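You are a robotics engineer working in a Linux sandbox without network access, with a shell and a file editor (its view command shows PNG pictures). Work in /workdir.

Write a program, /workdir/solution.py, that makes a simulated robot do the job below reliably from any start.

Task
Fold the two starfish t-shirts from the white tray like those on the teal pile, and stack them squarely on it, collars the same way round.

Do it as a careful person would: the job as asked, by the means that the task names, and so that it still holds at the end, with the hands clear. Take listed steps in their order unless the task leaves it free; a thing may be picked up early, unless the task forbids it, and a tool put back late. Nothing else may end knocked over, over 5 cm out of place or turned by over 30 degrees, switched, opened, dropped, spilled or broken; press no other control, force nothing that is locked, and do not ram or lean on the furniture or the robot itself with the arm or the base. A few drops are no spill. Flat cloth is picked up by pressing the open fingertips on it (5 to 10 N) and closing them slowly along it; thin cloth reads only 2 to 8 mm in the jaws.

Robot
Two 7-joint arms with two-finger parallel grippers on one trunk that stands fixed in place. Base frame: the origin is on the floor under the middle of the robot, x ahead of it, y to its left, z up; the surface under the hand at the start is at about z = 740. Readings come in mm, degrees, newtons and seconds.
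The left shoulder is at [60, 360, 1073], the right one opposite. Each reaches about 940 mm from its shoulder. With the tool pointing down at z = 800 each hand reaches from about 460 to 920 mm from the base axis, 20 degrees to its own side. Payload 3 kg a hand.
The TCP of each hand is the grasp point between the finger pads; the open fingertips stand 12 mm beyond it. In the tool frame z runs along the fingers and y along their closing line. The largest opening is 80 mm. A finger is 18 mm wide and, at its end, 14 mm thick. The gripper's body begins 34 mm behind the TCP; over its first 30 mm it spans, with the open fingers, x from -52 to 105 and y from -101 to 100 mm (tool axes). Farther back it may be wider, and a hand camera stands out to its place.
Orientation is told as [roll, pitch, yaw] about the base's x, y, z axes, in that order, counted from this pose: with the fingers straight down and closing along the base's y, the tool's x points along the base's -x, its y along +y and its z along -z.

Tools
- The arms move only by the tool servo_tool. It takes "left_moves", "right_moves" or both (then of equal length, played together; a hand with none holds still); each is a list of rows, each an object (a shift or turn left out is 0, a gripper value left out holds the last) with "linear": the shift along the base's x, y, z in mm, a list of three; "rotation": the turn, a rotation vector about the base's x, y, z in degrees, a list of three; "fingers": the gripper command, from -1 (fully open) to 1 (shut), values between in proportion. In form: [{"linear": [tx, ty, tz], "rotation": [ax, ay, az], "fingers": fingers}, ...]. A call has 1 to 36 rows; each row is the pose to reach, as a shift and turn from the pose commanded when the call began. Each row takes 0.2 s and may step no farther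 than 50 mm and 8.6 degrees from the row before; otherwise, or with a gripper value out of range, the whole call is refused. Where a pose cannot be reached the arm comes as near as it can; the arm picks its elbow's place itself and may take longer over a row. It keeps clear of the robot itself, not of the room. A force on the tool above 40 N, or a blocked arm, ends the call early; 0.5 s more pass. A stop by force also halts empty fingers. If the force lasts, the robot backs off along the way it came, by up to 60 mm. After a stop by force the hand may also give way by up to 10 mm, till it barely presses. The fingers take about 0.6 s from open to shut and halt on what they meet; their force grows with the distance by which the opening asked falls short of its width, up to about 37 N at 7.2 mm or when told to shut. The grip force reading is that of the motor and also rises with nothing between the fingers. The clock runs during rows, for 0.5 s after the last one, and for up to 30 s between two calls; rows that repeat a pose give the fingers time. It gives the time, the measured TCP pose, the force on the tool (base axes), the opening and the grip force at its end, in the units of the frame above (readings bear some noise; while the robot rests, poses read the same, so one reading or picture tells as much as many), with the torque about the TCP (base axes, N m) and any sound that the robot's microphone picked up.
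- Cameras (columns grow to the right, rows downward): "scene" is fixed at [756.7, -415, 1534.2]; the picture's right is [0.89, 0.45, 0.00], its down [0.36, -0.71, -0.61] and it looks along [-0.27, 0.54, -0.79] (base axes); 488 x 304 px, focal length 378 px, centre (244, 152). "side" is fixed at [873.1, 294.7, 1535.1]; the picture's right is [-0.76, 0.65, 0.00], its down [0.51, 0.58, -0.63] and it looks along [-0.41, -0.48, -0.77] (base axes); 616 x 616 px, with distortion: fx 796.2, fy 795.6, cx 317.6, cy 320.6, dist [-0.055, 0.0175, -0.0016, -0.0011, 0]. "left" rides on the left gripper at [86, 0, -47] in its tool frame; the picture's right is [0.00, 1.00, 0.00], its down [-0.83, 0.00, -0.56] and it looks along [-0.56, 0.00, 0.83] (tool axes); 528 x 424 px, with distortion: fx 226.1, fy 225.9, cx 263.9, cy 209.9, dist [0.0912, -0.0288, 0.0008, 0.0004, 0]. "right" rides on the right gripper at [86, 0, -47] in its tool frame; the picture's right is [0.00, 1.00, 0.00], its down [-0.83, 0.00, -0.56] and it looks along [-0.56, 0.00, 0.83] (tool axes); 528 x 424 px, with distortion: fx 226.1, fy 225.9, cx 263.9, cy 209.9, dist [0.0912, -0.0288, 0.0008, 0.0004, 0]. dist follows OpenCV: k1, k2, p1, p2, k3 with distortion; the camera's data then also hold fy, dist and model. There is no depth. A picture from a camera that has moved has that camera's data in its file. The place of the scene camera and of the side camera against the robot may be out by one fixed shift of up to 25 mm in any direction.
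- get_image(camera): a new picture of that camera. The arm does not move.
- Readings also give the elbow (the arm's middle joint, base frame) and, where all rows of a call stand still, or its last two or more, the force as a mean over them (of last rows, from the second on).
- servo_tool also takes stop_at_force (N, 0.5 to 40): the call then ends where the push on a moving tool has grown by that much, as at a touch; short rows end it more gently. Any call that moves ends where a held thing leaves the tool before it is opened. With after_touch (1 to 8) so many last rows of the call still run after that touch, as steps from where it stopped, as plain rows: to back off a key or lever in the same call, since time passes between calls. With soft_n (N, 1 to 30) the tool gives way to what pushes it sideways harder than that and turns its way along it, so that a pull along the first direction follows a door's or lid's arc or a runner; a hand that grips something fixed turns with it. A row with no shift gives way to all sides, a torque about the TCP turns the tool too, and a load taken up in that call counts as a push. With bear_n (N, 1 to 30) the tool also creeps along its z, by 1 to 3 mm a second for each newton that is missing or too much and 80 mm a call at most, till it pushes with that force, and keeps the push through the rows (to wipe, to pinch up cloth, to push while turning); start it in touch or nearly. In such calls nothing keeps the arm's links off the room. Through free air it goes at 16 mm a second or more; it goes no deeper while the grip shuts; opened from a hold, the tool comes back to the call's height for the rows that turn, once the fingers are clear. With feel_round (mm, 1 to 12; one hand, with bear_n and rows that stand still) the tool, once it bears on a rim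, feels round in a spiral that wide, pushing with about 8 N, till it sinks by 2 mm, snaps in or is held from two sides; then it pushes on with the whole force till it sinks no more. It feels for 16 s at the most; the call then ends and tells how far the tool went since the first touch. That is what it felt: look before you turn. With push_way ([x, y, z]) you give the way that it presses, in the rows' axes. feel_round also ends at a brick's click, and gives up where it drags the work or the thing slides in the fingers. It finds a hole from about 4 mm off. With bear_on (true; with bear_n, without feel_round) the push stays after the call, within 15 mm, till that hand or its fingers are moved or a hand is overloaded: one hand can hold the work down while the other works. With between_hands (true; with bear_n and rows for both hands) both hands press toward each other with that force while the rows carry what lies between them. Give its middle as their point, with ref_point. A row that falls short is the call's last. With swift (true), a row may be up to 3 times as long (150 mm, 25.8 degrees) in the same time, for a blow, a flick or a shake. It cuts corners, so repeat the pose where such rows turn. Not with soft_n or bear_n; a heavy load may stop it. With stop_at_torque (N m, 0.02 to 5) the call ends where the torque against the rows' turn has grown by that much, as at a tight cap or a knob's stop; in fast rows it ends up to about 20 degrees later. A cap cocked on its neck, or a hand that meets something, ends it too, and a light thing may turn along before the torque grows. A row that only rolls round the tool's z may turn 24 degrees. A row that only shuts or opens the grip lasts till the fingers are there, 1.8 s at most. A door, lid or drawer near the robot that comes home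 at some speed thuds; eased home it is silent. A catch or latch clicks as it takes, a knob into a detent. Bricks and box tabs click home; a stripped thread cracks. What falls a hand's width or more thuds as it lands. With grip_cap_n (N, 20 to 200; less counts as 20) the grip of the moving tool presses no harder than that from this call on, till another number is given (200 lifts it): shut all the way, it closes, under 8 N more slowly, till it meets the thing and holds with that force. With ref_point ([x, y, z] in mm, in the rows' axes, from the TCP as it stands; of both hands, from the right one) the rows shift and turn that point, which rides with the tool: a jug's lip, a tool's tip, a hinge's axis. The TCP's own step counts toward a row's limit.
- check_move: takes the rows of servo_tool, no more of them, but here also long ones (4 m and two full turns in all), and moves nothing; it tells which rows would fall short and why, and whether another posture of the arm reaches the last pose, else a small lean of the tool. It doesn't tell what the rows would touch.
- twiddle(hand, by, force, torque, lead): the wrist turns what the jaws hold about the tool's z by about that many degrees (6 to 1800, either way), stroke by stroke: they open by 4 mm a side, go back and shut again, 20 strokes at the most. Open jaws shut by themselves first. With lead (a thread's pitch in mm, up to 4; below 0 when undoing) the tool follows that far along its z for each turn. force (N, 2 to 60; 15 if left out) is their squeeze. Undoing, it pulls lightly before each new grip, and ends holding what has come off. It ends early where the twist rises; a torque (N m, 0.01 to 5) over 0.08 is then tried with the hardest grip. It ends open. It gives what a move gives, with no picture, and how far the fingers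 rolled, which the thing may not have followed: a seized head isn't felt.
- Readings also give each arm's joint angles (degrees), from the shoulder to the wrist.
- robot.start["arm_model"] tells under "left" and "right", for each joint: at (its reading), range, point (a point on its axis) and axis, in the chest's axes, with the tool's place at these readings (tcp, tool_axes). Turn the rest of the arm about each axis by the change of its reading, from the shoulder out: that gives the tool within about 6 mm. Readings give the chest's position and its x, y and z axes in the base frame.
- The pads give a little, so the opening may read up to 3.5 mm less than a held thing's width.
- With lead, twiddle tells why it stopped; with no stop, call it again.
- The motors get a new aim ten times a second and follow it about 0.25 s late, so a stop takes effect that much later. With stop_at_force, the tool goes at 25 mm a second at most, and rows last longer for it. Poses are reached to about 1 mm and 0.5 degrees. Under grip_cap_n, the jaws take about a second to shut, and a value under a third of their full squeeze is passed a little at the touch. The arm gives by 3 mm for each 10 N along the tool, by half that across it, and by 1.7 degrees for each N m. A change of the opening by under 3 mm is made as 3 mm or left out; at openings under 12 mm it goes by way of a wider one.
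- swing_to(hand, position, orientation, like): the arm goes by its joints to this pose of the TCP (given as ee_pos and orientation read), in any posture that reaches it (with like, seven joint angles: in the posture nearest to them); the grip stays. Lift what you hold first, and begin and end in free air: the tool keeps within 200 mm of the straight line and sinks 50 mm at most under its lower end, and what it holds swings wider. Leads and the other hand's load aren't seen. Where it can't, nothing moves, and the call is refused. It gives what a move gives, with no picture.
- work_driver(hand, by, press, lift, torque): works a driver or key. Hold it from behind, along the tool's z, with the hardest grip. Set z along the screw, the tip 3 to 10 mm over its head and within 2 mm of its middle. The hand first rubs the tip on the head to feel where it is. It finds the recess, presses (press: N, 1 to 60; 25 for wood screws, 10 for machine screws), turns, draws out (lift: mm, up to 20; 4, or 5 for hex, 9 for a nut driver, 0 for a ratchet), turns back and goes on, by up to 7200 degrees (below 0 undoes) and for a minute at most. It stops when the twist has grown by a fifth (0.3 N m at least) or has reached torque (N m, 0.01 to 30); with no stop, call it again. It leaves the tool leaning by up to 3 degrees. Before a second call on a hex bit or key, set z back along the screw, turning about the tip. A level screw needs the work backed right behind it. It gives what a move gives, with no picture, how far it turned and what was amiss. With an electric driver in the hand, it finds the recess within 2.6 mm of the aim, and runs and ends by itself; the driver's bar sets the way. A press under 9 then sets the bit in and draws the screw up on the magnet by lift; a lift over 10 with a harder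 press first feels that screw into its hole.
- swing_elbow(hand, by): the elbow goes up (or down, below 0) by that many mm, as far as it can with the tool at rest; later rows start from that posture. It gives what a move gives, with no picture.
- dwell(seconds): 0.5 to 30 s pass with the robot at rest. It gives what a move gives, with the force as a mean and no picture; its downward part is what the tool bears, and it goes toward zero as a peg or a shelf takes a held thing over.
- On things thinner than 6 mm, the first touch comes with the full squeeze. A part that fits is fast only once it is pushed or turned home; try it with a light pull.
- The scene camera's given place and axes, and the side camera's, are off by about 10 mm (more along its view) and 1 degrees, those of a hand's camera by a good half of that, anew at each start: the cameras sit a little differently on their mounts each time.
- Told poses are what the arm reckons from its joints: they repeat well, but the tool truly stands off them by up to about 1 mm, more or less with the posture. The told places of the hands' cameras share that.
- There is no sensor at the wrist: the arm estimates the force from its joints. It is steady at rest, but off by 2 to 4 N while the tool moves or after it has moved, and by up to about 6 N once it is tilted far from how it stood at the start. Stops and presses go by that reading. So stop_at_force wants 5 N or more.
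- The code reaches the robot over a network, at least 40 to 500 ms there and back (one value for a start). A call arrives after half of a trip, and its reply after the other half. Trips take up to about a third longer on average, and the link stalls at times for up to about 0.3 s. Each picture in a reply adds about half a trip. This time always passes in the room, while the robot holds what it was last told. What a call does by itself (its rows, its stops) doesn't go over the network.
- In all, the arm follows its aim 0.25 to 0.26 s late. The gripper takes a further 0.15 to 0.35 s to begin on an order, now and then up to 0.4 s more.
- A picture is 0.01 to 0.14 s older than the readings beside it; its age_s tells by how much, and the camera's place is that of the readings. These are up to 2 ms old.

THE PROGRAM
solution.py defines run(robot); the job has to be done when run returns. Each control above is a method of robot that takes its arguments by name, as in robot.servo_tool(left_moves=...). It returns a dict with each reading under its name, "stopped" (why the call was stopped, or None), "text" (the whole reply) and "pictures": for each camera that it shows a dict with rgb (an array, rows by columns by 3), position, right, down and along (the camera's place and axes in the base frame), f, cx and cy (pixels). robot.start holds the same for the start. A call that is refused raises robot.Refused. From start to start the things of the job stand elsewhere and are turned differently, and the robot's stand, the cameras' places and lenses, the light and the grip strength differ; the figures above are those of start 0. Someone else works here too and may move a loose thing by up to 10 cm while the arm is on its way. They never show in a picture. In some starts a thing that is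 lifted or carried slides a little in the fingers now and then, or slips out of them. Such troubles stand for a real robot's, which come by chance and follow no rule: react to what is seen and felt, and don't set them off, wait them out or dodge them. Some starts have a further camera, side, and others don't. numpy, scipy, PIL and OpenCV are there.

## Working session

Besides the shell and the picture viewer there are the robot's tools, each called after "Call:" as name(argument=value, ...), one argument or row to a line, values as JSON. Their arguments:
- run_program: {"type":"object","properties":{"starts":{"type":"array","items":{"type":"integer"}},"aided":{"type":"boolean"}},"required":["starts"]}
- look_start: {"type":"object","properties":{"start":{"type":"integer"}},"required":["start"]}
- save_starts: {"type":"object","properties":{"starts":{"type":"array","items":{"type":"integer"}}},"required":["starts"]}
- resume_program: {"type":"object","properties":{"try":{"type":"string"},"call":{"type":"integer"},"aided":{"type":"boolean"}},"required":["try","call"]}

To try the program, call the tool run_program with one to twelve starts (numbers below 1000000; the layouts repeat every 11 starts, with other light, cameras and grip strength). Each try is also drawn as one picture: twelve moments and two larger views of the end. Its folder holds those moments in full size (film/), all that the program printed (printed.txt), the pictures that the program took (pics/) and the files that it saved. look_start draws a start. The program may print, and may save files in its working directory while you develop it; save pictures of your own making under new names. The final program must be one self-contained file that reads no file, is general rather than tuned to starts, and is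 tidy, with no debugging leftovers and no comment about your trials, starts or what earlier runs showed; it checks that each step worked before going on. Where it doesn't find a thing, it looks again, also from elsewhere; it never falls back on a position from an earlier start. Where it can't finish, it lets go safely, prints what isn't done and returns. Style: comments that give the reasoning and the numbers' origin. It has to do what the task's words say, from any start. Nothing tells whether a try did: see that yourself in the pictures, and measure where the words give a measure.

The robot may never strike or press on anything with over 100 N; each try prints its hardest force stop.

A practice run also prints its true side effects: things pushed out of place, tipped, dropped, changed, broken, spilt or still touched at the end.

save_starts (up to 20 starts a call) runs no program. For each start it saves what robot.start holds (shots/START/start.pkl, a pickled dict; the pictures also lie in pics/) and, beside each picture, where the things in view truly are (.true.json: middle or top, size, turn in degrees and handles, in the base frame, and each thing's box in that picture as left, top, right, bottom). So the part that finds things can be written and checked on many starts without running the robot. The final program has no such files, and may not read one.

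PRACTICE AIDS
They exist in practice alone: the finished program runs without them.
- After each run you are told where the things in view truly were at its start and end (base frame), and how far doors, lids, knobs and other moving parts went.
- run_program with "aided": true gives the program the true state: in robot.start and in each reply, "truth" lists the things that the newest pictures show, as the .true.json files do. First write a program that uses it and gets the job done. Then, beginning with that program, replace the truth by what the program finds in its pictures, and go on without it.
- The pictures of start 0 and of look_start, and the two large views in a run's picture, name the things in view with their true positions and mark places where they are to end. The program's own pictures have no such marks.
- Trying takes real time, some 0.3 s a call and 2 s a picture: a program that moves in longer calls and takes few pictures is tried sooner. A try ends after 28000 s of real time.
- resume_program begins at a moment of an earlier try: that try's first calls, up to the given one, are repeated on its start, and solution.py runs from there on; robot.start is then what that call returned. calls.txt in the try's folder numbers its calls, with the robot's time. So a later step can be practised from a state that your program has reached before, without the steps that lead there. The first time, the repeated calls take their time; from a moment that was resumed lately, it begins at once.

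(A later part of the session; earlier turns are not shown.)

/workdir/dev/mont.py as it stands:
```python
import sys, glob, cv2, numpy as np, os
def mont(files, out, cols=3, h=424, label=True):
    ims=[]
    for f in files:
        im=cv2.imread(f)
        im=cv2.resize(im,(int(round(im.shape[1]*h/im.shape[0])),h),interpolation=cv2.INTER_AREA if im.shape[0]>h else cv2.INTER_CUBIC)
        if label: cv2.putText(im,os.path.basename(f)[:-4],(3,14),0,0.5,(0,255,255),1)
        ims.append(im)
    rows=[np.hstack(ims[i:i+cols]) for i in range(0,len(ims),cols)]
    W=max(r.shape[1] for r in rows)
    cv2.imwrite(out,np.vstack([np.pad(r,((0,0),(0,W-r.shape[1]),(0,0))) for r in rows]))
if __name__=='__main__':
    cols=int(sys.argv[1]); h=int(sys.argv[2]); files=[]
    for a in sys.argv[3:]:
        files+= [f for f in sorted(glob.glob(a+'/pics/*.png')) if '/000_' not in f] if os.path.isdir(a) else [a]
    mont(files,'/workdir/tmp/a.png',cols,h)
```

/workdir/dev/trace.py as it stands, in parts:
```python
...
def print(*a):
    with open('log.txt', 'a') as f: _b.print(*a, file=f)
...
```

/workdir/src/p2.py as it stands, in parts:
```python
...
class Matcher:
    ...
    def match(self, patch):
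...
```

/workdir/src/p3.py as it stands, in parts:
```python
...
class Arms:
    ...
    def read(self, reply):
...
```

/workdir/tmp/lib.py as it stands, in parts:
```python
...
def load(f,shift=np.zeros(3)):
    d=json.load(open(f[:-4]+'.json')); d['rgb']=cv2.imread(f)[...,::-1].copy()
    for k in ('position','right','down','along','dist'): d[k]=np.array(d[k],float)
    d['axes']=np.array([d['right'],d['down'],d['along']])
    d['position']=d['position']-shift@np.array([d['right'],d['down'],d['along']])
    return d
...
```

```bash
cd /workdir; cat > tmp/span.py <<'E'
import sys,re,glob,numpy as np,collections
R=collections.defaultdict(list)
def hands(l): 
    m=re.findall(r'\|(\w) \[(.*?)\] F=\[(.*?)\] g=([\d.]+)',l); return {h:(np.array(p.split(','),float),np.array(f.split(','),float),float(g)) for h,p,f,g in m}
for lf in sorted(glob.glob(f'runs/{sys.argv[1]}_*/log.txt')):
    L=open(lf).read().split('\n')
    for i,l in enumerate(L):
        m=re.match(r'  LAY depth (\d+)',l)
        if not m: continue
        b=next(hands(x) for x in L[i-1::-1] if '|l' in x and '|r' in x); a=hands(L[i+1])
        if len(a)<2: continue
        sp=lambda h: round(np.linalg.norm(h['l'][0]-h['r'][0]))
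        res=''
        for x in L[i+2:i+22]:
            if x.startswith('Setback'): res='SETBACK'; break
            if x.startswith('  LAY'): break
            if x.startswith('  LIE'): res=x[6:14]
            if x.startswith('  FLAT'): res+=' '+x[x.index('ang'):]; break
        R[m[1]].append((lf.split('/')[1][-2:],sp(b),sp(a),(b['l'][2],b['r'][2]),(a['l'][2],a['r'][2]),int(a['l'][1][1]),int(a['r'][1][1]),res))
for k in sys.argv[2:]:
    print(k)
    for r in R[k]: print(' ',*r)
E
python3 tmp/span.py 023 295 335
```

```text
295
  38 354 428 (3.1, 3.1) (3.1, 3.1) -3 3 ov=0.956
  38 338 428 (3.4, 2.0) (3.4, 2.0) -4 4 ov=0.926
  38 358 451 (2.7, 2.0) (2.7, 2.0) -5 5 ov=0.887
  39 361 455 (4.2, 2.6) (4.4, 2.6) -4 2 ov=0.937
  39 366 482 (2.7, 2.7) (2.7, 0.0) -2 -2 SETBACK
  40 358 458 (2.4, 3.2) (2.4, 3.2) -3 4 ov=0.910
  40 351 461 (3.4, 2.6) (3.4, 2.2) -3 2 ov=0.903
  40 339 370 (3.8, 3.0) (3.8, 3.0) -4 2 ov=0.947
  41 316 368 (3.4, 3.2) (3.4, 3.2) -2 4 ov=0.842
  41 356 471 (4.2, 1.9) (4.0, 1.9) -2 4 ov=0.940
  41 363 463 (2.6, 3.4) (0.0, 3.4) 0 1 SETBACK
  41 344 390 (4.3, 4.2) (4.3, 4.2) -2 2 ov=0.872
  42 348 407 (4.0, 2.9) (4.0, 2.9) 1 1 ov=0.919
  42 386 500 (1.8, 0.8) (1.8, 0.8) 0 4 ov=0.773
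  42 374 433 (2.1, 2.9) (2.1, 2.9) -2 2 ov=0.933
  43 325 390 (2.8, 3.5) (2.8, 3.5) -5 2 ov=0.960
  43 345 437 (3.5, 3.5) (3.1, 3.5) -4 2 ov=0.884
  43 348 409 (3.8, 3.5) (3.8, 3.5) -5 3 ov=0.897
  43 351 424 (3.1, 2.4) (3.1, 2.4) -4 3 ov=0.930
  43 331 432 (2.8, 3.8) (2.8, 3.8) -4 4 ov=0.897
  43 354 446 (3.8, 2.1) (3.5, 2.1) -4 3 ov=0.899
  43 404 499 (2.1, 2.4) (2.1, 2.4) -4 4 ov=0.917
  44 349 411 (1.9, 4.3) (1.9, 4.3) -2 2 ov=0.902
  44 330 394 (3.4, 2.9) (3.4, 2.9) -3 2 ov=0.931
  44 347 483 (2.5, 2.1) (2.5, 2.1) -3 2 ov=0.768
  44 363 461 (2.6, 2.4) (2.5, 2.4) -4 1 ov=0.947
  45 337 430 (2.8, 2.8) (2.8, 2.8) -2 3 ov=0.941
  45 376 439 (3.4, 4.2) (3.4, 4.0) 0 2 ov=0.963
  45 331 386 (3.0, 4.2) (3.0, 4.2) 0 2 ov=0.897
  45 321 387 (4.0, 2.8) (3.8, 2.8) -1 3 ov=0.932
  46 352 429 (2.8, 4.0) (2.8, 4.0) -4 2 ov=0.947
  46 365 497 (2.8, 2.5) (1.9, 2.2) -5 4 ov=0.896
  46 349 443 (2.8, 2.8) (2.8, 2.8) -5 3 ov=0.900
  46 346 431 (2.5, 3.1) (0.9, 3.1) -1 1 SETBACK
  46 287 443 (3.4, 3.7) (3.1, 0.3) 0 -1 SETBACK
  46 374 486 (2.5, 3.4) (0.0, 3.4) -3 1 SETBACK
  46 379 485 (3.4, 3.1) (3.4, 1.9) -4 4 ov=0.931
  47 342 462 (4.0, 2.7) (3.1, 2.9) -2 3 ov=0.928
  47 330 415 (2.2, 3.4) (2.2, 3.6) -2 3 ov=0.882
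  47 335 459 (3.9, 2.9) (3.9, 2.9) -5 3 ov=0.887
  48 356 443 (3.4, 2.7) (3.4, 2.7) -2 3 ov=0.914
  48 348 453 (3.8, 2.3) (3.8, 2.3) -4 5 ov=0.907
  48 336 367 (3.0, 3.8) (3.0, 3.4) -5 4 ov=0.895
  48 361 433 (2.7, 4.2) (2.7, 4.2) -5 2 ov=0.909
  48 344 468 (3.8, 4.2) (3.4, 0.0) -1 -1 SETBACK
  49 306 320 (1.9, 4.2) (2.2, 4.2) -6 6 ov=0.924
  49 361 424 (2.6, 3.2) (2.6, 3.2) -1 3 ov=0.909
  49 375 434 (3.2, 2.9) (3.2, 2.9) -3 4 ov=0.907
  49 365 415 (3.5, 3.2) (3.5, 3.2) -1 1 ov=0.964
335
  38 260 307 (3.4, 3.7) (3.4, 3.7) -4 4 ov=0.944 ang=2 [2, 3, 39, 9, 3, 14] [9, 8]
  38 261 299 (3.1, 4.1) (3.1, 4.1) -5 4 ov=0.936 ang=1 [3, 4, 36, 14, 1, 25] [16, 30]
  38 264 290 (3.7, 4.1) (3.7, 4.1) -2 4 ov=0.965 ang=3 [2, 4, 3, 20, 3, 8] [7, 36]
  38 262 293 (3.7, 3.1) (3.7, 3.1) -3 4 ov=0.963
  38 263 292 (3.4, 3.4) (3.4, 3.4) -2 5 SETBACK
  38 265 298 (3.7, 3.7) (3.7, 3.7) -5 4 ov=0.979 ang=-1 [5, 3, 6, 15, 4, 5] [4, 29]
  38 264 297 (3.7, 3.7) (3.7, 3.7) -4 6 ov=0.977 ang=1 [5, 4, 6, 15, 4, 6] [7, 30]
  38 262 289 (3.7, 3.7) (3.7, 3.7) -3 4 ov=0.972 ang=0 [2, 5, 3, 9, 3, 14] [2, 3]
  38 259 294 (3.7, 3.1) (3.7, 3.1) -4 4 ov=0.944 ang=3 [19, 10, 20, 23, 3, 14] [43, 44]
  38 261 292 (3.7, 3.4) (3.7, 3.4) -4 3 ov=0.965 ang=3 [5, 5, 6, 11, 3, 5] [5, 9]
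  39 267 319 (3.9, 6.6) (3.9, 6.6) -5 3 ov=0.944 ang=10 [22, 8, 8, 47, 10, 17] [57, 61]
  39 261 290 (3.9, 3.7) (3.9, 3.7) -6 2 ov=0.971 ang=0 [3, 4, 8, 5, 2, 9] [1, 16]
  39 264 288 (4.4, 4.1) (4.2, 4.1) -4 2 ov=0.961 ang=-0 [6, 4, 9, 9, 1, 7] [2, 25]
  39 268 294 (4.2, 3.2) (4.2, 3.2) -2 2 ov=0.975 ang=-1 [3, 4, 3, 6, 3, 8] [3, 15]
  39 268 292 (4.4, 3.7) (4.4, 3.7) -4 2 ov=0.972 ang=0 [5, 4, 2, 11, 3, 5] [2, 21]
  40 265 290 (3.4, 3.5) (3.4, 3.5) -3 2 ov=0.942 ang=4 [19, 7, 27, 21, 8, 3] [32, 39]
  40 265 293 (4.2, 3.4) (4.2, 3.4) -2 3 ov=0.962 ang=2 [6, 5, 8, 9, 3, 4] [7, 5]
  40 260 286 (3.5, 4.2) (3.5, 4.2) -5 4 ov=0.960 ang=3 [19, 5, 19, 17, 3, 11] [40, 41]
  40 259 285 (3.8, 3.7) (3.8, 3.7) -1 4 ov=0.969 ang=1 [6, 3, 6, 7, 5, 5] [4, 2]
  40 268 297 (3.5, 3.8) (3.5, 3.8) -3 2 ov=0.978 ang=2 [4, 2, 4, 8, 3, 3] [5, 2]
  41 245 287 (3.4, 3.0) (3.4, 3.0) 0 2 ov=0.932 ang=5 [12, 5, 25, 34, 19, 16] [46, 49]
  41 267 302 (3.8, 3.7) (3.8, 3.7) -3 4 ov=0.980 ang=1 [7, 4, 7, 3, 3, 4] [1, 2]
  41 229 268 (3.8, 3.8) (3.8, 3.8) -2 3 ov=0.877 ang=-2 [19, 17, 14, 14, 14, 57] [36, 28]
  41 263 311 (3.8, 2.6) (3.8, 2.6) 0 1 ov=0.941 ang=-5 [21, 8, 17, 11, 11, 14] [46, 37]
  41 253 287 (4.0, 3.0) (4.0, 3.0) -2 3 ov=0.967 ang=2 [3, 4, 4, 4, 4, 21] [3, 10]
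  42 252 281 (3.1, 2.9) (3.1, 2.9) -4 4 ov=0.951 ang=-3 [1, 6, 3, 7, 5, 26] [4, 12]
  42 260 288 (3.8, 3.4) (3.8, 3.4) -2 2 ov=0.958 ang=1 [5, 4, 7, 8, 5, 27] [5, 6]
  42 267 293 (4.2, 2.9) (4.2, 2.9) -2 4 ov=0.975 ang=-2 [8, 4, 10, 4, 3, 9] [4, 5]
  42 256 283 (3.8, 3.4) (3.8, 3.4) -2 2 ov=0.962 ang=4 [14, 4, 14, 23, 13, 5] [31, 42]
  42 262 295 (4.0, 2.5) (4.0, 2.5) -1 4 ov=0.966 ang=-1 [4, 2, 11, 9, 2, 17] [6, 5]
  43 266 318 (2.1, 3.1) (2.1, 3.1) -5 4 ov=0.978 ang=-1 [2, 4, 2, 4, 3, 5] [4, 3]
  43 248 279 (3.1, 3.1) (3.1, 3.1) -2 3 ov=0.948 ang=2 [14, 5, 8, 17, 10, 8] [43, 39]
  43 253 278 (3.8, 4.2) (3.8, 4.2) -4 2 ov=0.974 ang=3 [2, 2, 7, 10, 5, 3] [4, 7]
  43 264 305 (3.1, 3.5) (3.1, 3.5) -5 4 ov=0.958 ang=1 [16, 8, 10, 21, 5, 15] [45, 44]
  43 264 290 (3.5, 3.5) (3.5, 3.5) -4 3 ov=0.968 ang=2 [8, 3, 8, 9, 5, 13] [7, 7]
  44 262 304 (3.5, 3.4) (3.5, 3.4) -3 3 ov=0.977 ang=0 [3, 2, 4, 3, 3, 9] [6, 2]
  44 255 294 (3.4, 3.4) (3.5, 3.4) -2 3 ov=0.972 ang=1 [2, 6, 6, 18, 2, 2] [10, 36]
  44 268 300 (3.9, 3.5) (3.9, 3.5) -5 2 ov=0.979 ang=-1 [3, 3, 3, 11, 3, 3] [3, 26]
  44 256 289 (3.9, 4.0) (3.9, 4.0) -4 3 ov=0.956 ang=2 [5, 8, 4, 11, 3, 13] [3, 21]
  44 264 295 (2.9, 4.3) (2.9, 4.2) -4 2 ov=0.956 ang=0 [4, 4, 5, 7, 4, 10] [2, 22]
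  44 258 284 (3.9, 3.7) (3.9, 3.7) -2 2 ov=0.968 ang=2 [2, 4, 12, 22, 4, 13] [6, 37]
  44 258 288 (3.6, 3.6) (3.6, 3.6) -3 2 ov=0.968 ang=3 [3, 3, 13, 18, 5, 8] [7, 32]
  45 261 283 (3.2, 3.6) (3.2, 3.6) -1 3 ov=0.971 ang=1 [12, 9, 11, 9, 5, 3] [17, 30]
  45 265 302 (3.8, 3.8) (3.8, 3.8) -2 3 ov=0.955 ang=-1 [4, 4, 5, 11, 4, 9] [4, 27]
  45 266 299 (3.8, 3.4) (3.8, 3.4) -3 4 ov=0.977 ang=-0 [6, 5, 5, 13, 2, 2] [2, 28]
  45 266 291 (3.6, 3.8) (3.6, 3.8) -1 3 ov=0.963 ang=-2 [3, 3, 11, 8, 3, 7] [4, 28]
  45 267 298 (3.6, 3.2) (3.6, 3.2) -2 4 ov=0.958 ang=1 [5, 5, 7, 10, 3, 7] [9, 27]
  45 265 287 (3.6, 3.2) (3.6, 3.2) -2 2 ov=0.973 ang=-0 [10, 11, 4, 12, 5, 7] [37, 35]
  45 268 295 (3.6, 3.4) (3.6, 3.6) -2 4 ov=0.976 ang=0 [7, 8, 4, 2, 6, 7] [3, 2]
  45 256 288 (3.2, 3.6) (3.2, 3.6) -2 4 ov=0.967 ang=2 [7, 3, 6, 6, 3, 6] [3, 19]
  45 263 281 (4.0, 3.8) (4.0, 3.8) -1 3 ov=0.969 ang=-0 [11, 5, 7, 12, 2, 10] [8, 29]
  45 266 295 (3.6, 3.6) (3.6, 3.6) 1 2 ov=0.975 ang=1 [3, 4, 9, 11, 2, 5] [3, 26]
  45 265 287 (3.6, 3.6) (3.6, 3.6) 1 2 ov=0.962 ang=1 [6, 4, 8, 11, 2, 3] [5, 26]
  46 258 311 (3.1, 3.1) (3.1, 2.8) -5 2 ov=0.972 ang=-2 [4, 3, 9, 7, 3, 6] [5, 3]
  46 251 283 (4.3, 3.7) (4.3, 3.7) -4 3 ov=0.933 ang=4 [12, 6, 13, 23, 8, 26] [30, 36]
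  46 256 292 (2.8, 3.7) (2.8, 3.7) -4 4 ov=0.930 ang=3 [5, 6, 10, 14, 4, 22] [7, 26]
  46 266 288 (3.4, 3.7) (3.4, 3.7) -5 5 ov=0.936 ang=1 [11, 5, 6, 10, 7, 16] [5, 23]
  46 256 268 (3.7, 3.7) (3.7, 3.7) -4 2 ov=0.950 ang=-0 [8, 7, 6, 15, 8, 14] [8, 32]
  46 257 295 (3.7, 4.0) (3.7, 3.7) -5 5 ov=0.956 ang=2 [8, 5, 9, 9, 3, 8] [5, 22]
  46 263 292 (4.3, 4.0) (4.3, 4.0) -6 4 ov=0.971 ang=2 [8, 5, 8, 22, 4, 4] [16, 40]
  46 262 304 (3.4, 4.3) (3.4, 4.3) -4 4 ov=0.954
  46 259 284 (4.3, 3.4) (4.3, 3.7) -3 2 ov=0.967 ang=0 [3, 5, 5, 5, 5, 6] [16, 5]
  46 263 285 (4.7, 4.0) (4.7, 4.0) -4 4 ov=0.963 ang=-1 [13, 4, 5, 14, 4, 7] [31, 39]
  47 258 288 (2.7, 3.4) (2.7, 3.4) -5 2 ov=0.952 ang=5 [10, 17, 12, 19, 2, 14] [35, 37]
  47 253 318 (3.0, 3.4) (3.0, 3.4) -2 1 ov=0.975 ang=-4 [4, 3, 8, 4, 3, 15] [4, 1]
  47 260 295 (4.0, 3.3) (4.0, 3.3) -3 4 ov=0.954 ang=-3 [22, 3, 6, 16, 15, 10] [47, 40]
  47 263 298 (3.3, 3.0) (3.3, 3.1) -6 4 ov=0.966 ang=-1 [10, 4, 6, 14, 9, 10] [33, 36]
  47 267 301 (2.5, 3.1) (2.5, 3.1) -3 3 ov=0.975 ang=1 [3, 3, 6, 10, 4, 13] [2, 4]
  47 257 300 (3.1, 3.0) (3.1, 3.0) -5 4 ov=0.932 ang=9 [24, 15, 23, 23, 3, 5] [27, 38]
  47 256 292 (4.0, 4.2) (3.9, 4.2) -2 2 ov=0.958 ang=3 [8, 4, 10, 13, 4, 8] [7, 7]
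  47 264 300 (3.4, 3.4) (3.4, 3.4) -5 2 ov=0.972 ang=3 [15, 4, 14, 23, 3, 6] [47, 45]
  47 263 294 (4.0, 4.3) (4.0, 4.2) -4 2 ov=0.976 ang=0 [6, 3, 7, 3, 4, 4] [8, 4]
  48 263 310 (4.2, 3.8) (3.8, 3.8) -5 5 ov=0.979 ang=-2 [6, 5, 3, 5, 4, 3] [4, 3]
  48 261 288 (3.4, 3.4) (3.4, 3.4) -3 5 ov=0.943 ang=6 [18, 4, 13, 22, 6, 4] [39, 41]
  48 260 304 (4.2, 3.8) (4.2, 3.8) -3 4 ov=0.957 ang=2 [13, 15, 12, 20, 1, 7] [42, 41]
  48 256 299 (3.4, 3.4) (3.4, 3.4) -5 4 ov=0.940 ang=3 [7, 4, 15, 6, 2, 20] [11, 6]
  48 260 290 (3.8, 3.8) (3.8, 3.8) -2 3 ov=0.939 ang=2 [3, 5, 16, 10, 3, 22] [16, 12]
  49 264 295 (2.9, 3.2) (2.9, 3.2) -3 5 ov=0.980
  49 268 298 (2.9, 3.5) (2.9, 3.5) -4 4 ov=0.980 ang=1 [4, 4, 4, 4, 2, 4] [14, 2]
  49 263 288 (3.5, 3.8) (3.5, 3.8) -3 4 ov=0.982 ang=1 [6, 5, 5, 12, 3, 3] [16, 29]
  49 270 301 (3.5, 3.5) (3.5, 3.5) -4 3 ov=0.961 ang=1 [6, 4, 5, 10, 3, 3] [4, 23]
  49 268 288 (3.8, 3.5) (3.8, 3.5) -2 1 ov=0.944 ang=-1 [6, 5, 6, 14, 3, 6] [10, 33]
  49 262 280 (2.9, 3.5) (2.9, 3.5) -2 2 ov=0.966 ang=1 [14, 14, 14, 22, 3, 3] [43, 45]
  49 259 282 (2.9, 3.2) (2.9, 3.2) -1 2 ov=0.964 ang=-1 [1, 3, 11, 7, 1, 7] [1, 22]
  49 267 292 (3.5, 3.8) (3.5, 3.8) -4 4 ov=0.964 ang=1 [6, 5, 2, 12, 2, 5] [2, 26]
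  49 263 290 (3.8, 3.8) (3.8, 3.8) -2 4 ov=0.977 ang=0 [9, 3, 4, 12, 3, 5] [3, 27]
  49 263 297 (3.8, 3.5) (3.8, 3.5) -2 6 ov=0.975 ang=2 [3, 2, 12, 13, 3, 4] [4, 27]
  49 262 291 (3.8, 2.6) (3.8, 2.6) -5 6 ov=0.958 ang=-3 [1, 6, 3, 4, 6, 14] [4, 10]
```

```bash
cd /workdir; r=runs/023_start; grep -n -E "VIEW (2[5-9]|3[0-3]) " ${r}40/log.txt; grep -E "VIEW (9|1[0-3]) " ${r}43/log.txt; python3 dev/mont.py 5 400 ${r}40/v027.png ${r}43/v011.png ${r}47/v042.png ${r}38/v004.png ${r}38/v008.png ${r}39/v004.png ${r}49/v004.png ${r}44/v019.png ${r}48/v032.png ${r}40/v030.png; python3 - <<'E'
import pickle
s=pickle.load(open('/workdir/shots/0/start.pkl','rb'))
for h in ('left','right'):
    m=s['arm_model'][h]
    print(h,[ (j['at'],j['range']) for j in (m['joints'] if 'joints' in m else m)] if isinstance(m,dict) and 'joints' in m else m)
E
```

```text
234:  VIEW 25 orange area=114 at [ 532. -200.] cut=False open=0.96 top=764.0
247:  VIEW 26 orange area=90 at [ 528. -230.] cut=False open=0.77 top=768.0
258:  VIEW 27 orange area=61 at [ 524. -206.] cut=False open=0.53 top=781.0
269:  VIEW 28 orange area=18 at [ 658. -208.] cut=True open=0.52 top=779.0
272:  VIEW 29 orange area=40 at [ 592. -207.] cut=True open=0.52 top=779.0
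276:  VIEW 30 orange area=60 at [ 529. -207.] cut=False open=0.52 top=779.0
287:  VIEW 31 orange area=19 at [ 660. -205.] cut=True open=0.52 top=778.0
290:  VIEW 32 orange area=39 at [ 598. -204.] cut=True open=0.52 top=778.0
294:  VIEW 33 orange area=61 at [ 530. -205.] cut=False open=0.52 top=778.0
  VIEW 9 blue area=117 at [ 533. -178.] cut=False open=0.97 top=756.0
  VIEW 10 blue area=90 at [ 526. -208.] cut=False open=0.76 top=766.0
  VIEW 11 blue area=62 at [ 522. -179.] cut=False open=0.52 top=774.0
  VIEW 12 blue area=18 at [ 666. -176.] cut=True open=0.51 top=773.0
  VIEW 13 blue area=35 at [ 615. -176.] cut=True open=0.51 top=773.0
left {'at': [11.7, -7.58, 5.63, 123.24, 0.83, 64.29, 16.97], 'range': [[-164.0, 164.0], [-99.0, 99.0], [-164.0, 164.0], [6.0, 174.0], [-164.0, 164.0], [-33.0, 179.0], [-209.0, 119.0]], 'point': [[60.0, 360.0, 0.0], [60.0, 360.0, 0.0], [19.2, 368.5, 313.2], [97.2, 344.0, 324.1], [462.2, 231.8, 231.9], [462.2, 231.8, 231.9], [546.4, 206.1, 124.9]], 'axis': [[0.0, 0.0, -1.0], [0.2028, 0.9792, 0.0], [0.1292, -0.0268, -0.9913], [0.297, 0.9548, 0.0129], [-0.8621, 0.2623, 0.4336], [0.291, 0.9567, -0.0001], [-0.0001, 0.0002, 1.0]], 'slides': [False, False, False, False, False, False, False], 'tcp': [546.4, 206.1, 24.9], 'tool_axes': [[-1.0, -0.0009, -0.0001], [-0.0009, 1.0, -0.0002], [0.0001, -0.0002, -1.0]]}
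right {'at': [6.22, -17.57, 7.95, 137.85, 2.77, 59.6, 12.4], 'range': [[-164.0, 164.0], [-99.0, 99.0], [-164.0, 164.0], [6.0, 174.0], [-164.0, 164.0], [-33.0, 179.0], [-209.0, 119.0]], 'point': [[60.0, -360.0, 0.0], [60.0, -360.0, 0.0], [-34.8, -370.3, 301.3], [41.4, -350.5, 325.9], [404.7, -266.6, 202.6], [404.7, -266.6, 202.6], [490.6, -247.7, 95.6]], 'axis': [[0.0, 0.0, 1.0], [-0.1083, 0.9941, 0.0], [-0.3001, -0.0327, 0.9533], [-0.2384, 0.9703, -0.0418], [0.8423, 0.1851, -0.5062], [-0.2147, 0.9767, 0.0], [-0.0003, -0.0001, -1.0]], 'slides': [False, False, False, False, False, False, False], 'tcp': [490.6, -247.7, -4.4], 'tool_axes': [[-1.0, 0.0, 0.0003], [0.0, 1.0, -0.0001], [-0.0003, -0.0001, -1.0]]}
```

View /workdir/tmp/a.png

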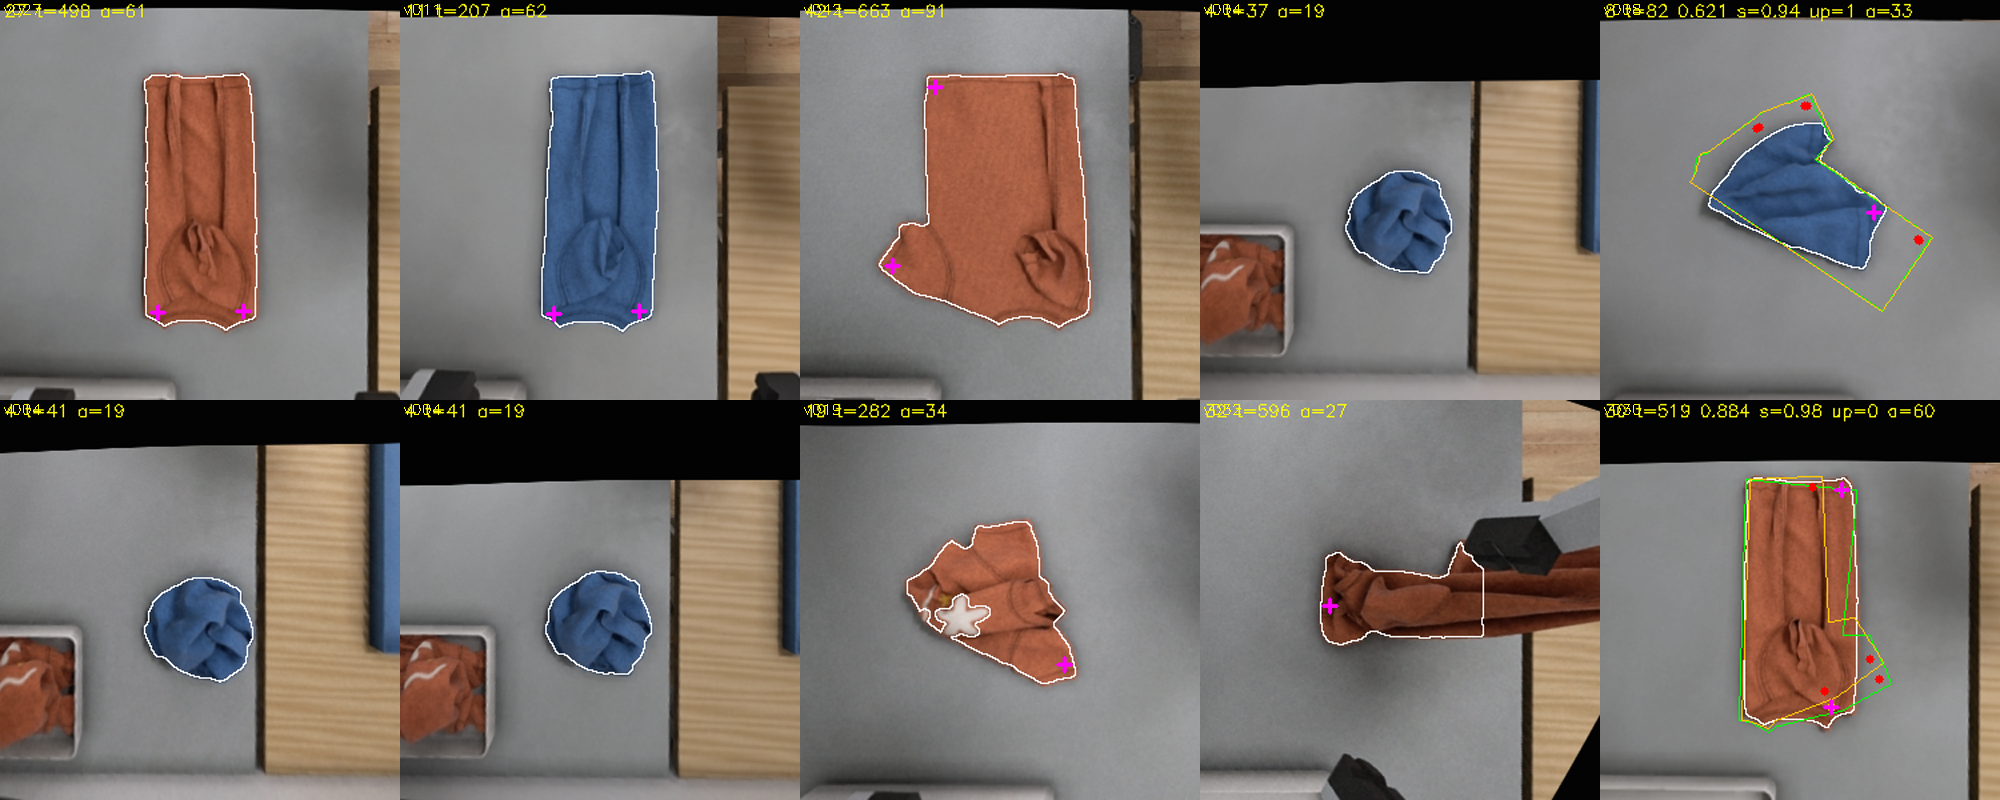

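```bash
cd /workdir; cp -r src tmp/src_023; grep -h -A1 -E "VIEW .* teal" runs/023_start*/log.txt | grep PACKET | head -20; for s in 38 39 40 41 42 43 44 45 46 47 48 49; do grep -m1 "T teal" runs/023_start$s/log.txt; done; for s in 40 43 44 46; do echo $s; grep -n -E "fold_over/put_down|PACKET" runs/023_start$s/log.txt | head -12 | cut -c1-120; done; sed -n '100,125p' runs/023_start40/calls.txt | cut -c1-150; cat dev/mock.py
```

```text
  PACKET at [ 456. -842.] ang=-4.5 171x185 fill=0.945 over=1 printed=True
  PACKET at [ 443. -860.] ang=22.7 171x186 fill=0.942 over=1 printed=True
  PACKET at [ 434. -958.] ang=9.1 172x186 fill=0.940 over=0 printed=True
  PACKET at [ 451. -731.] ang=23.1 170x185 fill=0.944 over=2 printed=True
  PACKET at [ 464. -891.] ang=16.6 172x185 fill=0.942 over=1 printed=True
  PACKET at [ 480. -885.] ang=16.0 172x186 fill=0.943 over=1 printed=True
  PACKET at [ 413. -931.] ang=17.5 173x188 fill=0.941 over=0 printed=True
  PACKET at [ 407. -977.] ang=5.6 173x186 fill=0.945 over=0 printed=True
  PACKET at [ 442. -950.] ang=-33.4 171x185 fill=0.941 over=1 printed=True
  PACKET at [ 473. -778.] ang=-14.8 171x185 fill=0.946 over=1 printed=True
  PACKET at [ 456. -842.] ang=-4.1 171x186 fill=0.948 over=1 printed=True
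  T teal [456.0, -842.0, 770.0] -94.0
  T teal [442.0, -859.0, 770.0] -67.0
  T teal [436.0, -957.0, 770.0] -81.0
  T teal [451.0, -729.0, 770.0] -67.0
  T teal [466.0, -891.0, 770.0] -73.0
  T teal [480.0, -884.0, 770.0] -74.0
  T teal [411.0, -930.0, 770.0] -73.0
  T teal [405.0, -977.0, 770.0] -85.0
  T teal [443.0, -951.0, 770.0] -124.0
  T teal [472.0, -775.0, 770.0] -105.0
  T teal [456.0, -842.0, 770.0] -94.0
40
25:  PACKET at [ 814. -108.] ang=-1.2 166x162 fill=0.845 over=3 printed=False
105: 91 fold_over/put_down           n= 1 t=218.0 dt=1.4 real=9 |l [359, -162, 763] F=[0, -1, 0] g=30.4 |r [615, -191, 7
106: 92 fold_over/put_down           n= 3 t=219.4 dt=1.4 real=8 |l [360, -177, 848] F=[0, 1, -2] g=30.4 |r [616, -206, 8
115:100 fold_over/put_down           n= 1 t=238.9 dt=2.1 real=24 |l [351, -253, 762] F=[-1, 0, 0] g=30.1 |r [605, -187, 
116:101 fold_over/put_down           n= 3 t=240.3 dt=1.4 real=10 |l [351, -238, 846] F=[-1, 0, -2] g=30.1 |r [604, -172,
125:109 fold_over/put_down           n= 1 t=255.7 dt=1.4 real=16 |l [379, -140, 771] F=[0, -1, 0] g=38.4 |r [384, -269, 
126:110 fold_over/put_down           n= 3 t=257.9 dt=2.2 real=19 |l [366, -140, 856] F=[-2, 1, 0] g=38.6 |r [371, -269, 
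130:  PACKET at [ 443. -860.] ang=22.7 171x186 fill=0.942 over=1 printed=True
133:  PACKET at [ 427. -204.] ang=-179.0 168x191 fill=0.964 over=1 printed=True
148:  PACKET at [ 444. -865.] ang=20.4 169x185 fill=0.964 over=3 printed=True
155:  PACKET at [ 889. -332.] ang=7.6 171x171 fill=0.878 over=1 printed=True
243:196 fold_over/put_down           n= 1 t=473.8 dt=1.3 real=11 |l [360, -160, 763] F=[0, -1, 0] g=30.2 |r [623, -195, 
43
23:  PACKET at [ 801. -136.] ang=-0.9 172x162 fill=0.833 over=0 printed=False
102: 89 fold_over/put_down           n= 1 t=186.8 dt=1.2 real=9 |l [355, -126, 763] F=[1, -1, 2] g=30.1 |r [623, -181, 7
103: 90 fold_over/put_down           n= 3 t=188.1 dt=1.3 real=8 |l [355, -141, 848] F=[0, -1, -1] g=30.1 |r [623, -197, 
112: 98 fold_over/put_down           n= 1 t=204.1 dt=1.9 real=15 |l [353, -218, 762] F=[0, -2, 2] g=29.4 |r [613, -157, 
113: 99 fold_over/put_down           n= 3 t=205.3 dt=1.2 real=8 |l [354, -203, 847] F=[0, 0, 0] g=29.4 |r [613, -142, 84
130:  PACKET at [ 618. -176.] ang=1.2 168x214 fill=0.968 over=0 printed=False
274:235 fold_over/put_down           n= 1 t=531.8 dt=1.2 real=15 |l [351, -124, 764] F=[1, -1, 1] g=30.1 |r [607, -175, 
275:236 fold_over/put_down           n= 3 t=533.8 dt=2.0 real=14 |l [352, -139, 848] F=[0, -1, 0] g=30.1 |r [608, -189, 
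284:244 fold_over/put_down           n= 1 t=554.2 dt=5.6 real=73 |l [361, -211, 762] F=[1, 0, 2] g=29.4 |r [629, -169, 7
285:245 fold_over/put_down           n= 3 t=555.5 dt=1.3 real=11 |l [361, -196, 846] F=[2, 0, 1] g=29.4 |r [629, -155, 8
294:253 fold_over/put_down           n= 1 t=570.9 dt=1.3 real=14 |l [374, -108, 772] F=[0, -1, 1] g=38.1 |r [380, -236, 
295:254 fold_over/put_down           n= 3 t=572.5 dt=1.6 real=14 |l [358, -107, 856] F=[1, -2, 0] g=38.1 |r [365, -236, 
44
25:  PACKET at [ 805. -104.] ang=-2.3 166x159 fill=0.844 over=1 printed=False
91: 80 fold_over/put_down           n= 1 t=179.9 dt=5.7 real=50 |l [358, -154, 762] F=[1, 0, 0] g=30.4 |r [615, -204, 76
92: 81 fold_over/put_down           n= 3 t=181.3 dt=1.4 real=10 |l [357, -169, 848] F=[0, 0, 0] g=30.4 |r [615, -220, 84
101: 89 fold_over/put_down           n= 1 t=200.6 dt=5.8 real=68 |l [353, -246, 762] F=[2, 0, 3] g=30.2 |r [609, -195, 7
102: 90 fold_over/put_down           n= 3 t=201.9 dt=1.3 real=10 |l [354, -230, 846] F=[0, 1, 0] g=30.2 |r [608, -180, 8
111: 98 fold_over/put_down           n= 1 t=218.7 dt=1.5 real=25 |l [378, -141, 772] F=[0, 1, 0] g=38.0 |r [383, -269, 7
112: 99 fold_over/put_down           n= 3 t=220.1 dt=1.4 real=18 |l [364, -142, 856] F=[1, 1, -1] g=38.0 |r [368, -270, 
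116:  PACKET at [ 480. -885.] ang=16.0 172x186 fill=0.943 over=1 printed=True
119:  PACKET at [ 425. -207.] ang=-179.3 178x178 fill=0.952 over=1 printed=True
134:  PACKET at [ 486. -890.] ang=16.3 170x186 fill=0.940 over=0 printed=True
141:  PACKET at [ 884. -343.] ang=8.3 170x165 fill=0.883 over=1 printed=True
181:  PACKET at [392. -19.] ang=-24.2 212x235 fill=0.879 over=7 printed=True
46
25:  PACKET at [ 826. -186.] ang=-28.2 167x162 fill=0.847 over=4 printed=False
91: 80 fold_over/put_down           n= 1 t=168.3 dt=1.5 real=16 |l [357, -176, 763] F=[-1, -1, -2] g=30.1 |r [612, -217,
92: 81 fold_over/put_down           n= 3 t=169.6 dt=1.3 real=11 |l [356, -191, 847] F=[0, -3, -2] g=30.1 |r [613, -233, 
101: 89 fold_over/put_down           n= 1 t=187.0 dt=1.3 real=13 |l [348, -265, 762] F=[0, -1, -1] g=29.4 |r [610, -220,
102: 90 fold_over/put_down           n= 3 t=188.2 dt=1.2 real=10 |l [349, -250, 847] F=[2, -1, 0] g=29.4 |r [610, -205, 
111: 98 fold_over/put_down           n= 1 t=201.8 dt=1.5 real=15 |l [372, -160, 771] F=[-2, -3, -1] g=38.4 |r [381, -289
112: 99 fold_over/put_down           n= 3 t=203.1 dt=1.3 real=11 |l [358, -159, 856] F=[-1, -1, -1] g=38.4 |r [367, -289
116:  PACKET at [ 407. -977.] ang=5.6 173x186 fill=0.945 over=0 printed=True
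119:  PACKET at [ 433. -224.] ang=-178.2 176x175 fill=0.978 over=1 printed=True
134:  PACKET at [ 418. -983.] ang=7.0 172x188 fill=0.933 over=4 printed=True
141:  PACKET at [ 888. -436.] ang=7.8 170x165 fill=0.888 over=1 printed=True
357:  PACKET at [ 476. -408.] ang=-8.2 145x363 fill=0.803 over=20 printed=False
100 238.9 s servo_tool
101 240.3 s servo_tool
102 242.1 s servo_tool
103 242.4 s get_image
104 243.1 s check_move
105 245.9 s servo_tool
106 247.9 s servo_tool
107 251.0 s servo_tool
108 254.3 s servo_tool
109 255.7 s servo_tool
110 257.9 s servo_tool
111 260.8 s servo_tool
112 261.1 s get_image
113 264.3 s servo_tool
114 264.6 s get_image
115 267.5 s servo_tool
116 268.7 s servo_tool
117 272.7 s servo_tool
118 279.3 s servo_tool
119 284.5 s servo_tool
120 286.1 s servo_tool
121 287.8 s servo_tool
122 289.3 s servo_tool
123 289.6 s get_image
124 291.8 s servo_tool
125 292.1 s get_image
"""Kinematic mock with drawn pictures: exercises the code paths, not the physics."""
import sys, os; sys.path.insert(0,'/workdir'); sys.path.insert(0,'/workdir/dev')
import numpy as np, cv2, glob
import solution as S
from vis import load
from scipy.spatial.transform import Rotation as Rot
os.makedirs('/workdir/tmp/mock',exist_ok=True); os.chdir('/workdir/tmp/mock')
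R='/workdir/runs/'
class Robot:
    class Refused(Exception): pass
    def __init__(s):
        s.p={'left':np.array([546.,206,1098]),'right':np.array([490.,-247,1068])}; s.R={h:Rot.identity() for h in s.p}; s.gap={h:80. for h in s.p}; s.t=0; s.start=s.rep(); s.stage=0
        s.low=1e9
    def rep(s,stop=None):
        d=dict(time_s=round(s.t,1),stopped=stop,text='time_s')
        for h in s.p: d.update({h+'_ee_pos':s.p[h].round(1).tolist(),h+'_orientation':s.R[h].as_euler('xyz',degrees=True).tolist(),h+'_wrist_force':[0,0,0],h+'_finger_gap':s.gap[h]})
        return d
    def check_move(s,**k): return dict(text='every row is in reach')
    def servo_tool(s,**k):
        n=len(k.get('left_moves') or k['right_moves']); assert 1<=n<=36; p0=dict(s.p); R0=dict(s.R); m=3 if k.get('swift') else 1; c=1e9; tl=0
        a=S.Arms.__new__(S.Arms)
        for i in range(n):
            for h in s.p:
                if h+'_moves' in k:
                    assert len(k[h+'_moves'])==n
                    r=k[h+'_moves'][i]; p=p0[h]+r.get('linear',[0,0,0]); Q=Rot.from_rotvec(r.get('rotation',[0,0,0]),degrees=True)*R0[h]
                    assert np.linalg.norm(p-s.p[h])<=50*m and np.degrees((Q*s.R[h].inv()).magnitude())<=8.6*m,(i,h)
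                    s.p[h],s.R[h]=p,Q
                    if 'fingers' in r: s.gap[h]=max(3,40*(1-r['fingers']))
            a.read(s.rep()); c=min(c,S.clearance([a.stance]))
            for h,p in a.stance.items():
                if p[2]<800: tl=max(tl,np.linalg.norm(p[4:]))
                assert abs(p[3]-S.in_roll_range(h,p,p[3]))<1e-6 and abs(p[3]-S.bearing(h,p)-(-45 if h=='left' else 45))<160,(h,p)
        s.t+=.2*n+.7; rep=s.rep()
        if c<50 or tl>20: rep['text']+=f'\nCLEAR {c:.0f} TILT {tl:.0f}'
        return rep
    def get_image(s,camera):
        f=sys._getframe(); names=[]
        while f: names.append(f.f_code.co_name); f=f.f_back
        if 'survey' in names or 'slide_tray' in names:
            fs=sorted(glob.glob(R+'018_start22/pics/*right.png')); a=S.Arms.__new__(S.Arms); a.read(s.rep())
            pic=load(fs[3] if a.stance['right'][3]>100 else fs[6] if s.p['right'][0]>700 else fs[4] if abs(s.p['right'][0]-511)<15 else fs[2])
        elif 'find_pile' in names: pic=load(sorted(glob.glob(R+'005_start0/pics/*right.png'))[1])
        elif 'shake_out' in names and 'find' not in names: pic=load(R+'018_start22/pics/051_right.png')
        else:
            if s.stage>=len(SEQ): raise SystemExit('end of mock')
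            pic=load(SEQ[s.stage]); s.stage+=1
        return dict(pictures={camera:pic})
import pickle
SEQ=[x[0] for x in pickle.load(open('/workdir/tmp/set1.pkl','rb'))]
if len(sys.argv)>1: SEQ=[R+f for f in sys.argv[1:]]
_patch=S.TopView.patch
S.TopView.patch=lambda self,c,*a: _patch(self,c,*a) or _patch(self,'orange' if c=='blue' else 'blue',*a)
def soft(c,t):
    if not c: S.print('   (would raise)',t)
S.require=soft
S.LIMIT=1e9; S.START=1
if os.path.exists('log.txt'): os.remove('log.txt')
S.run(Robot())
```

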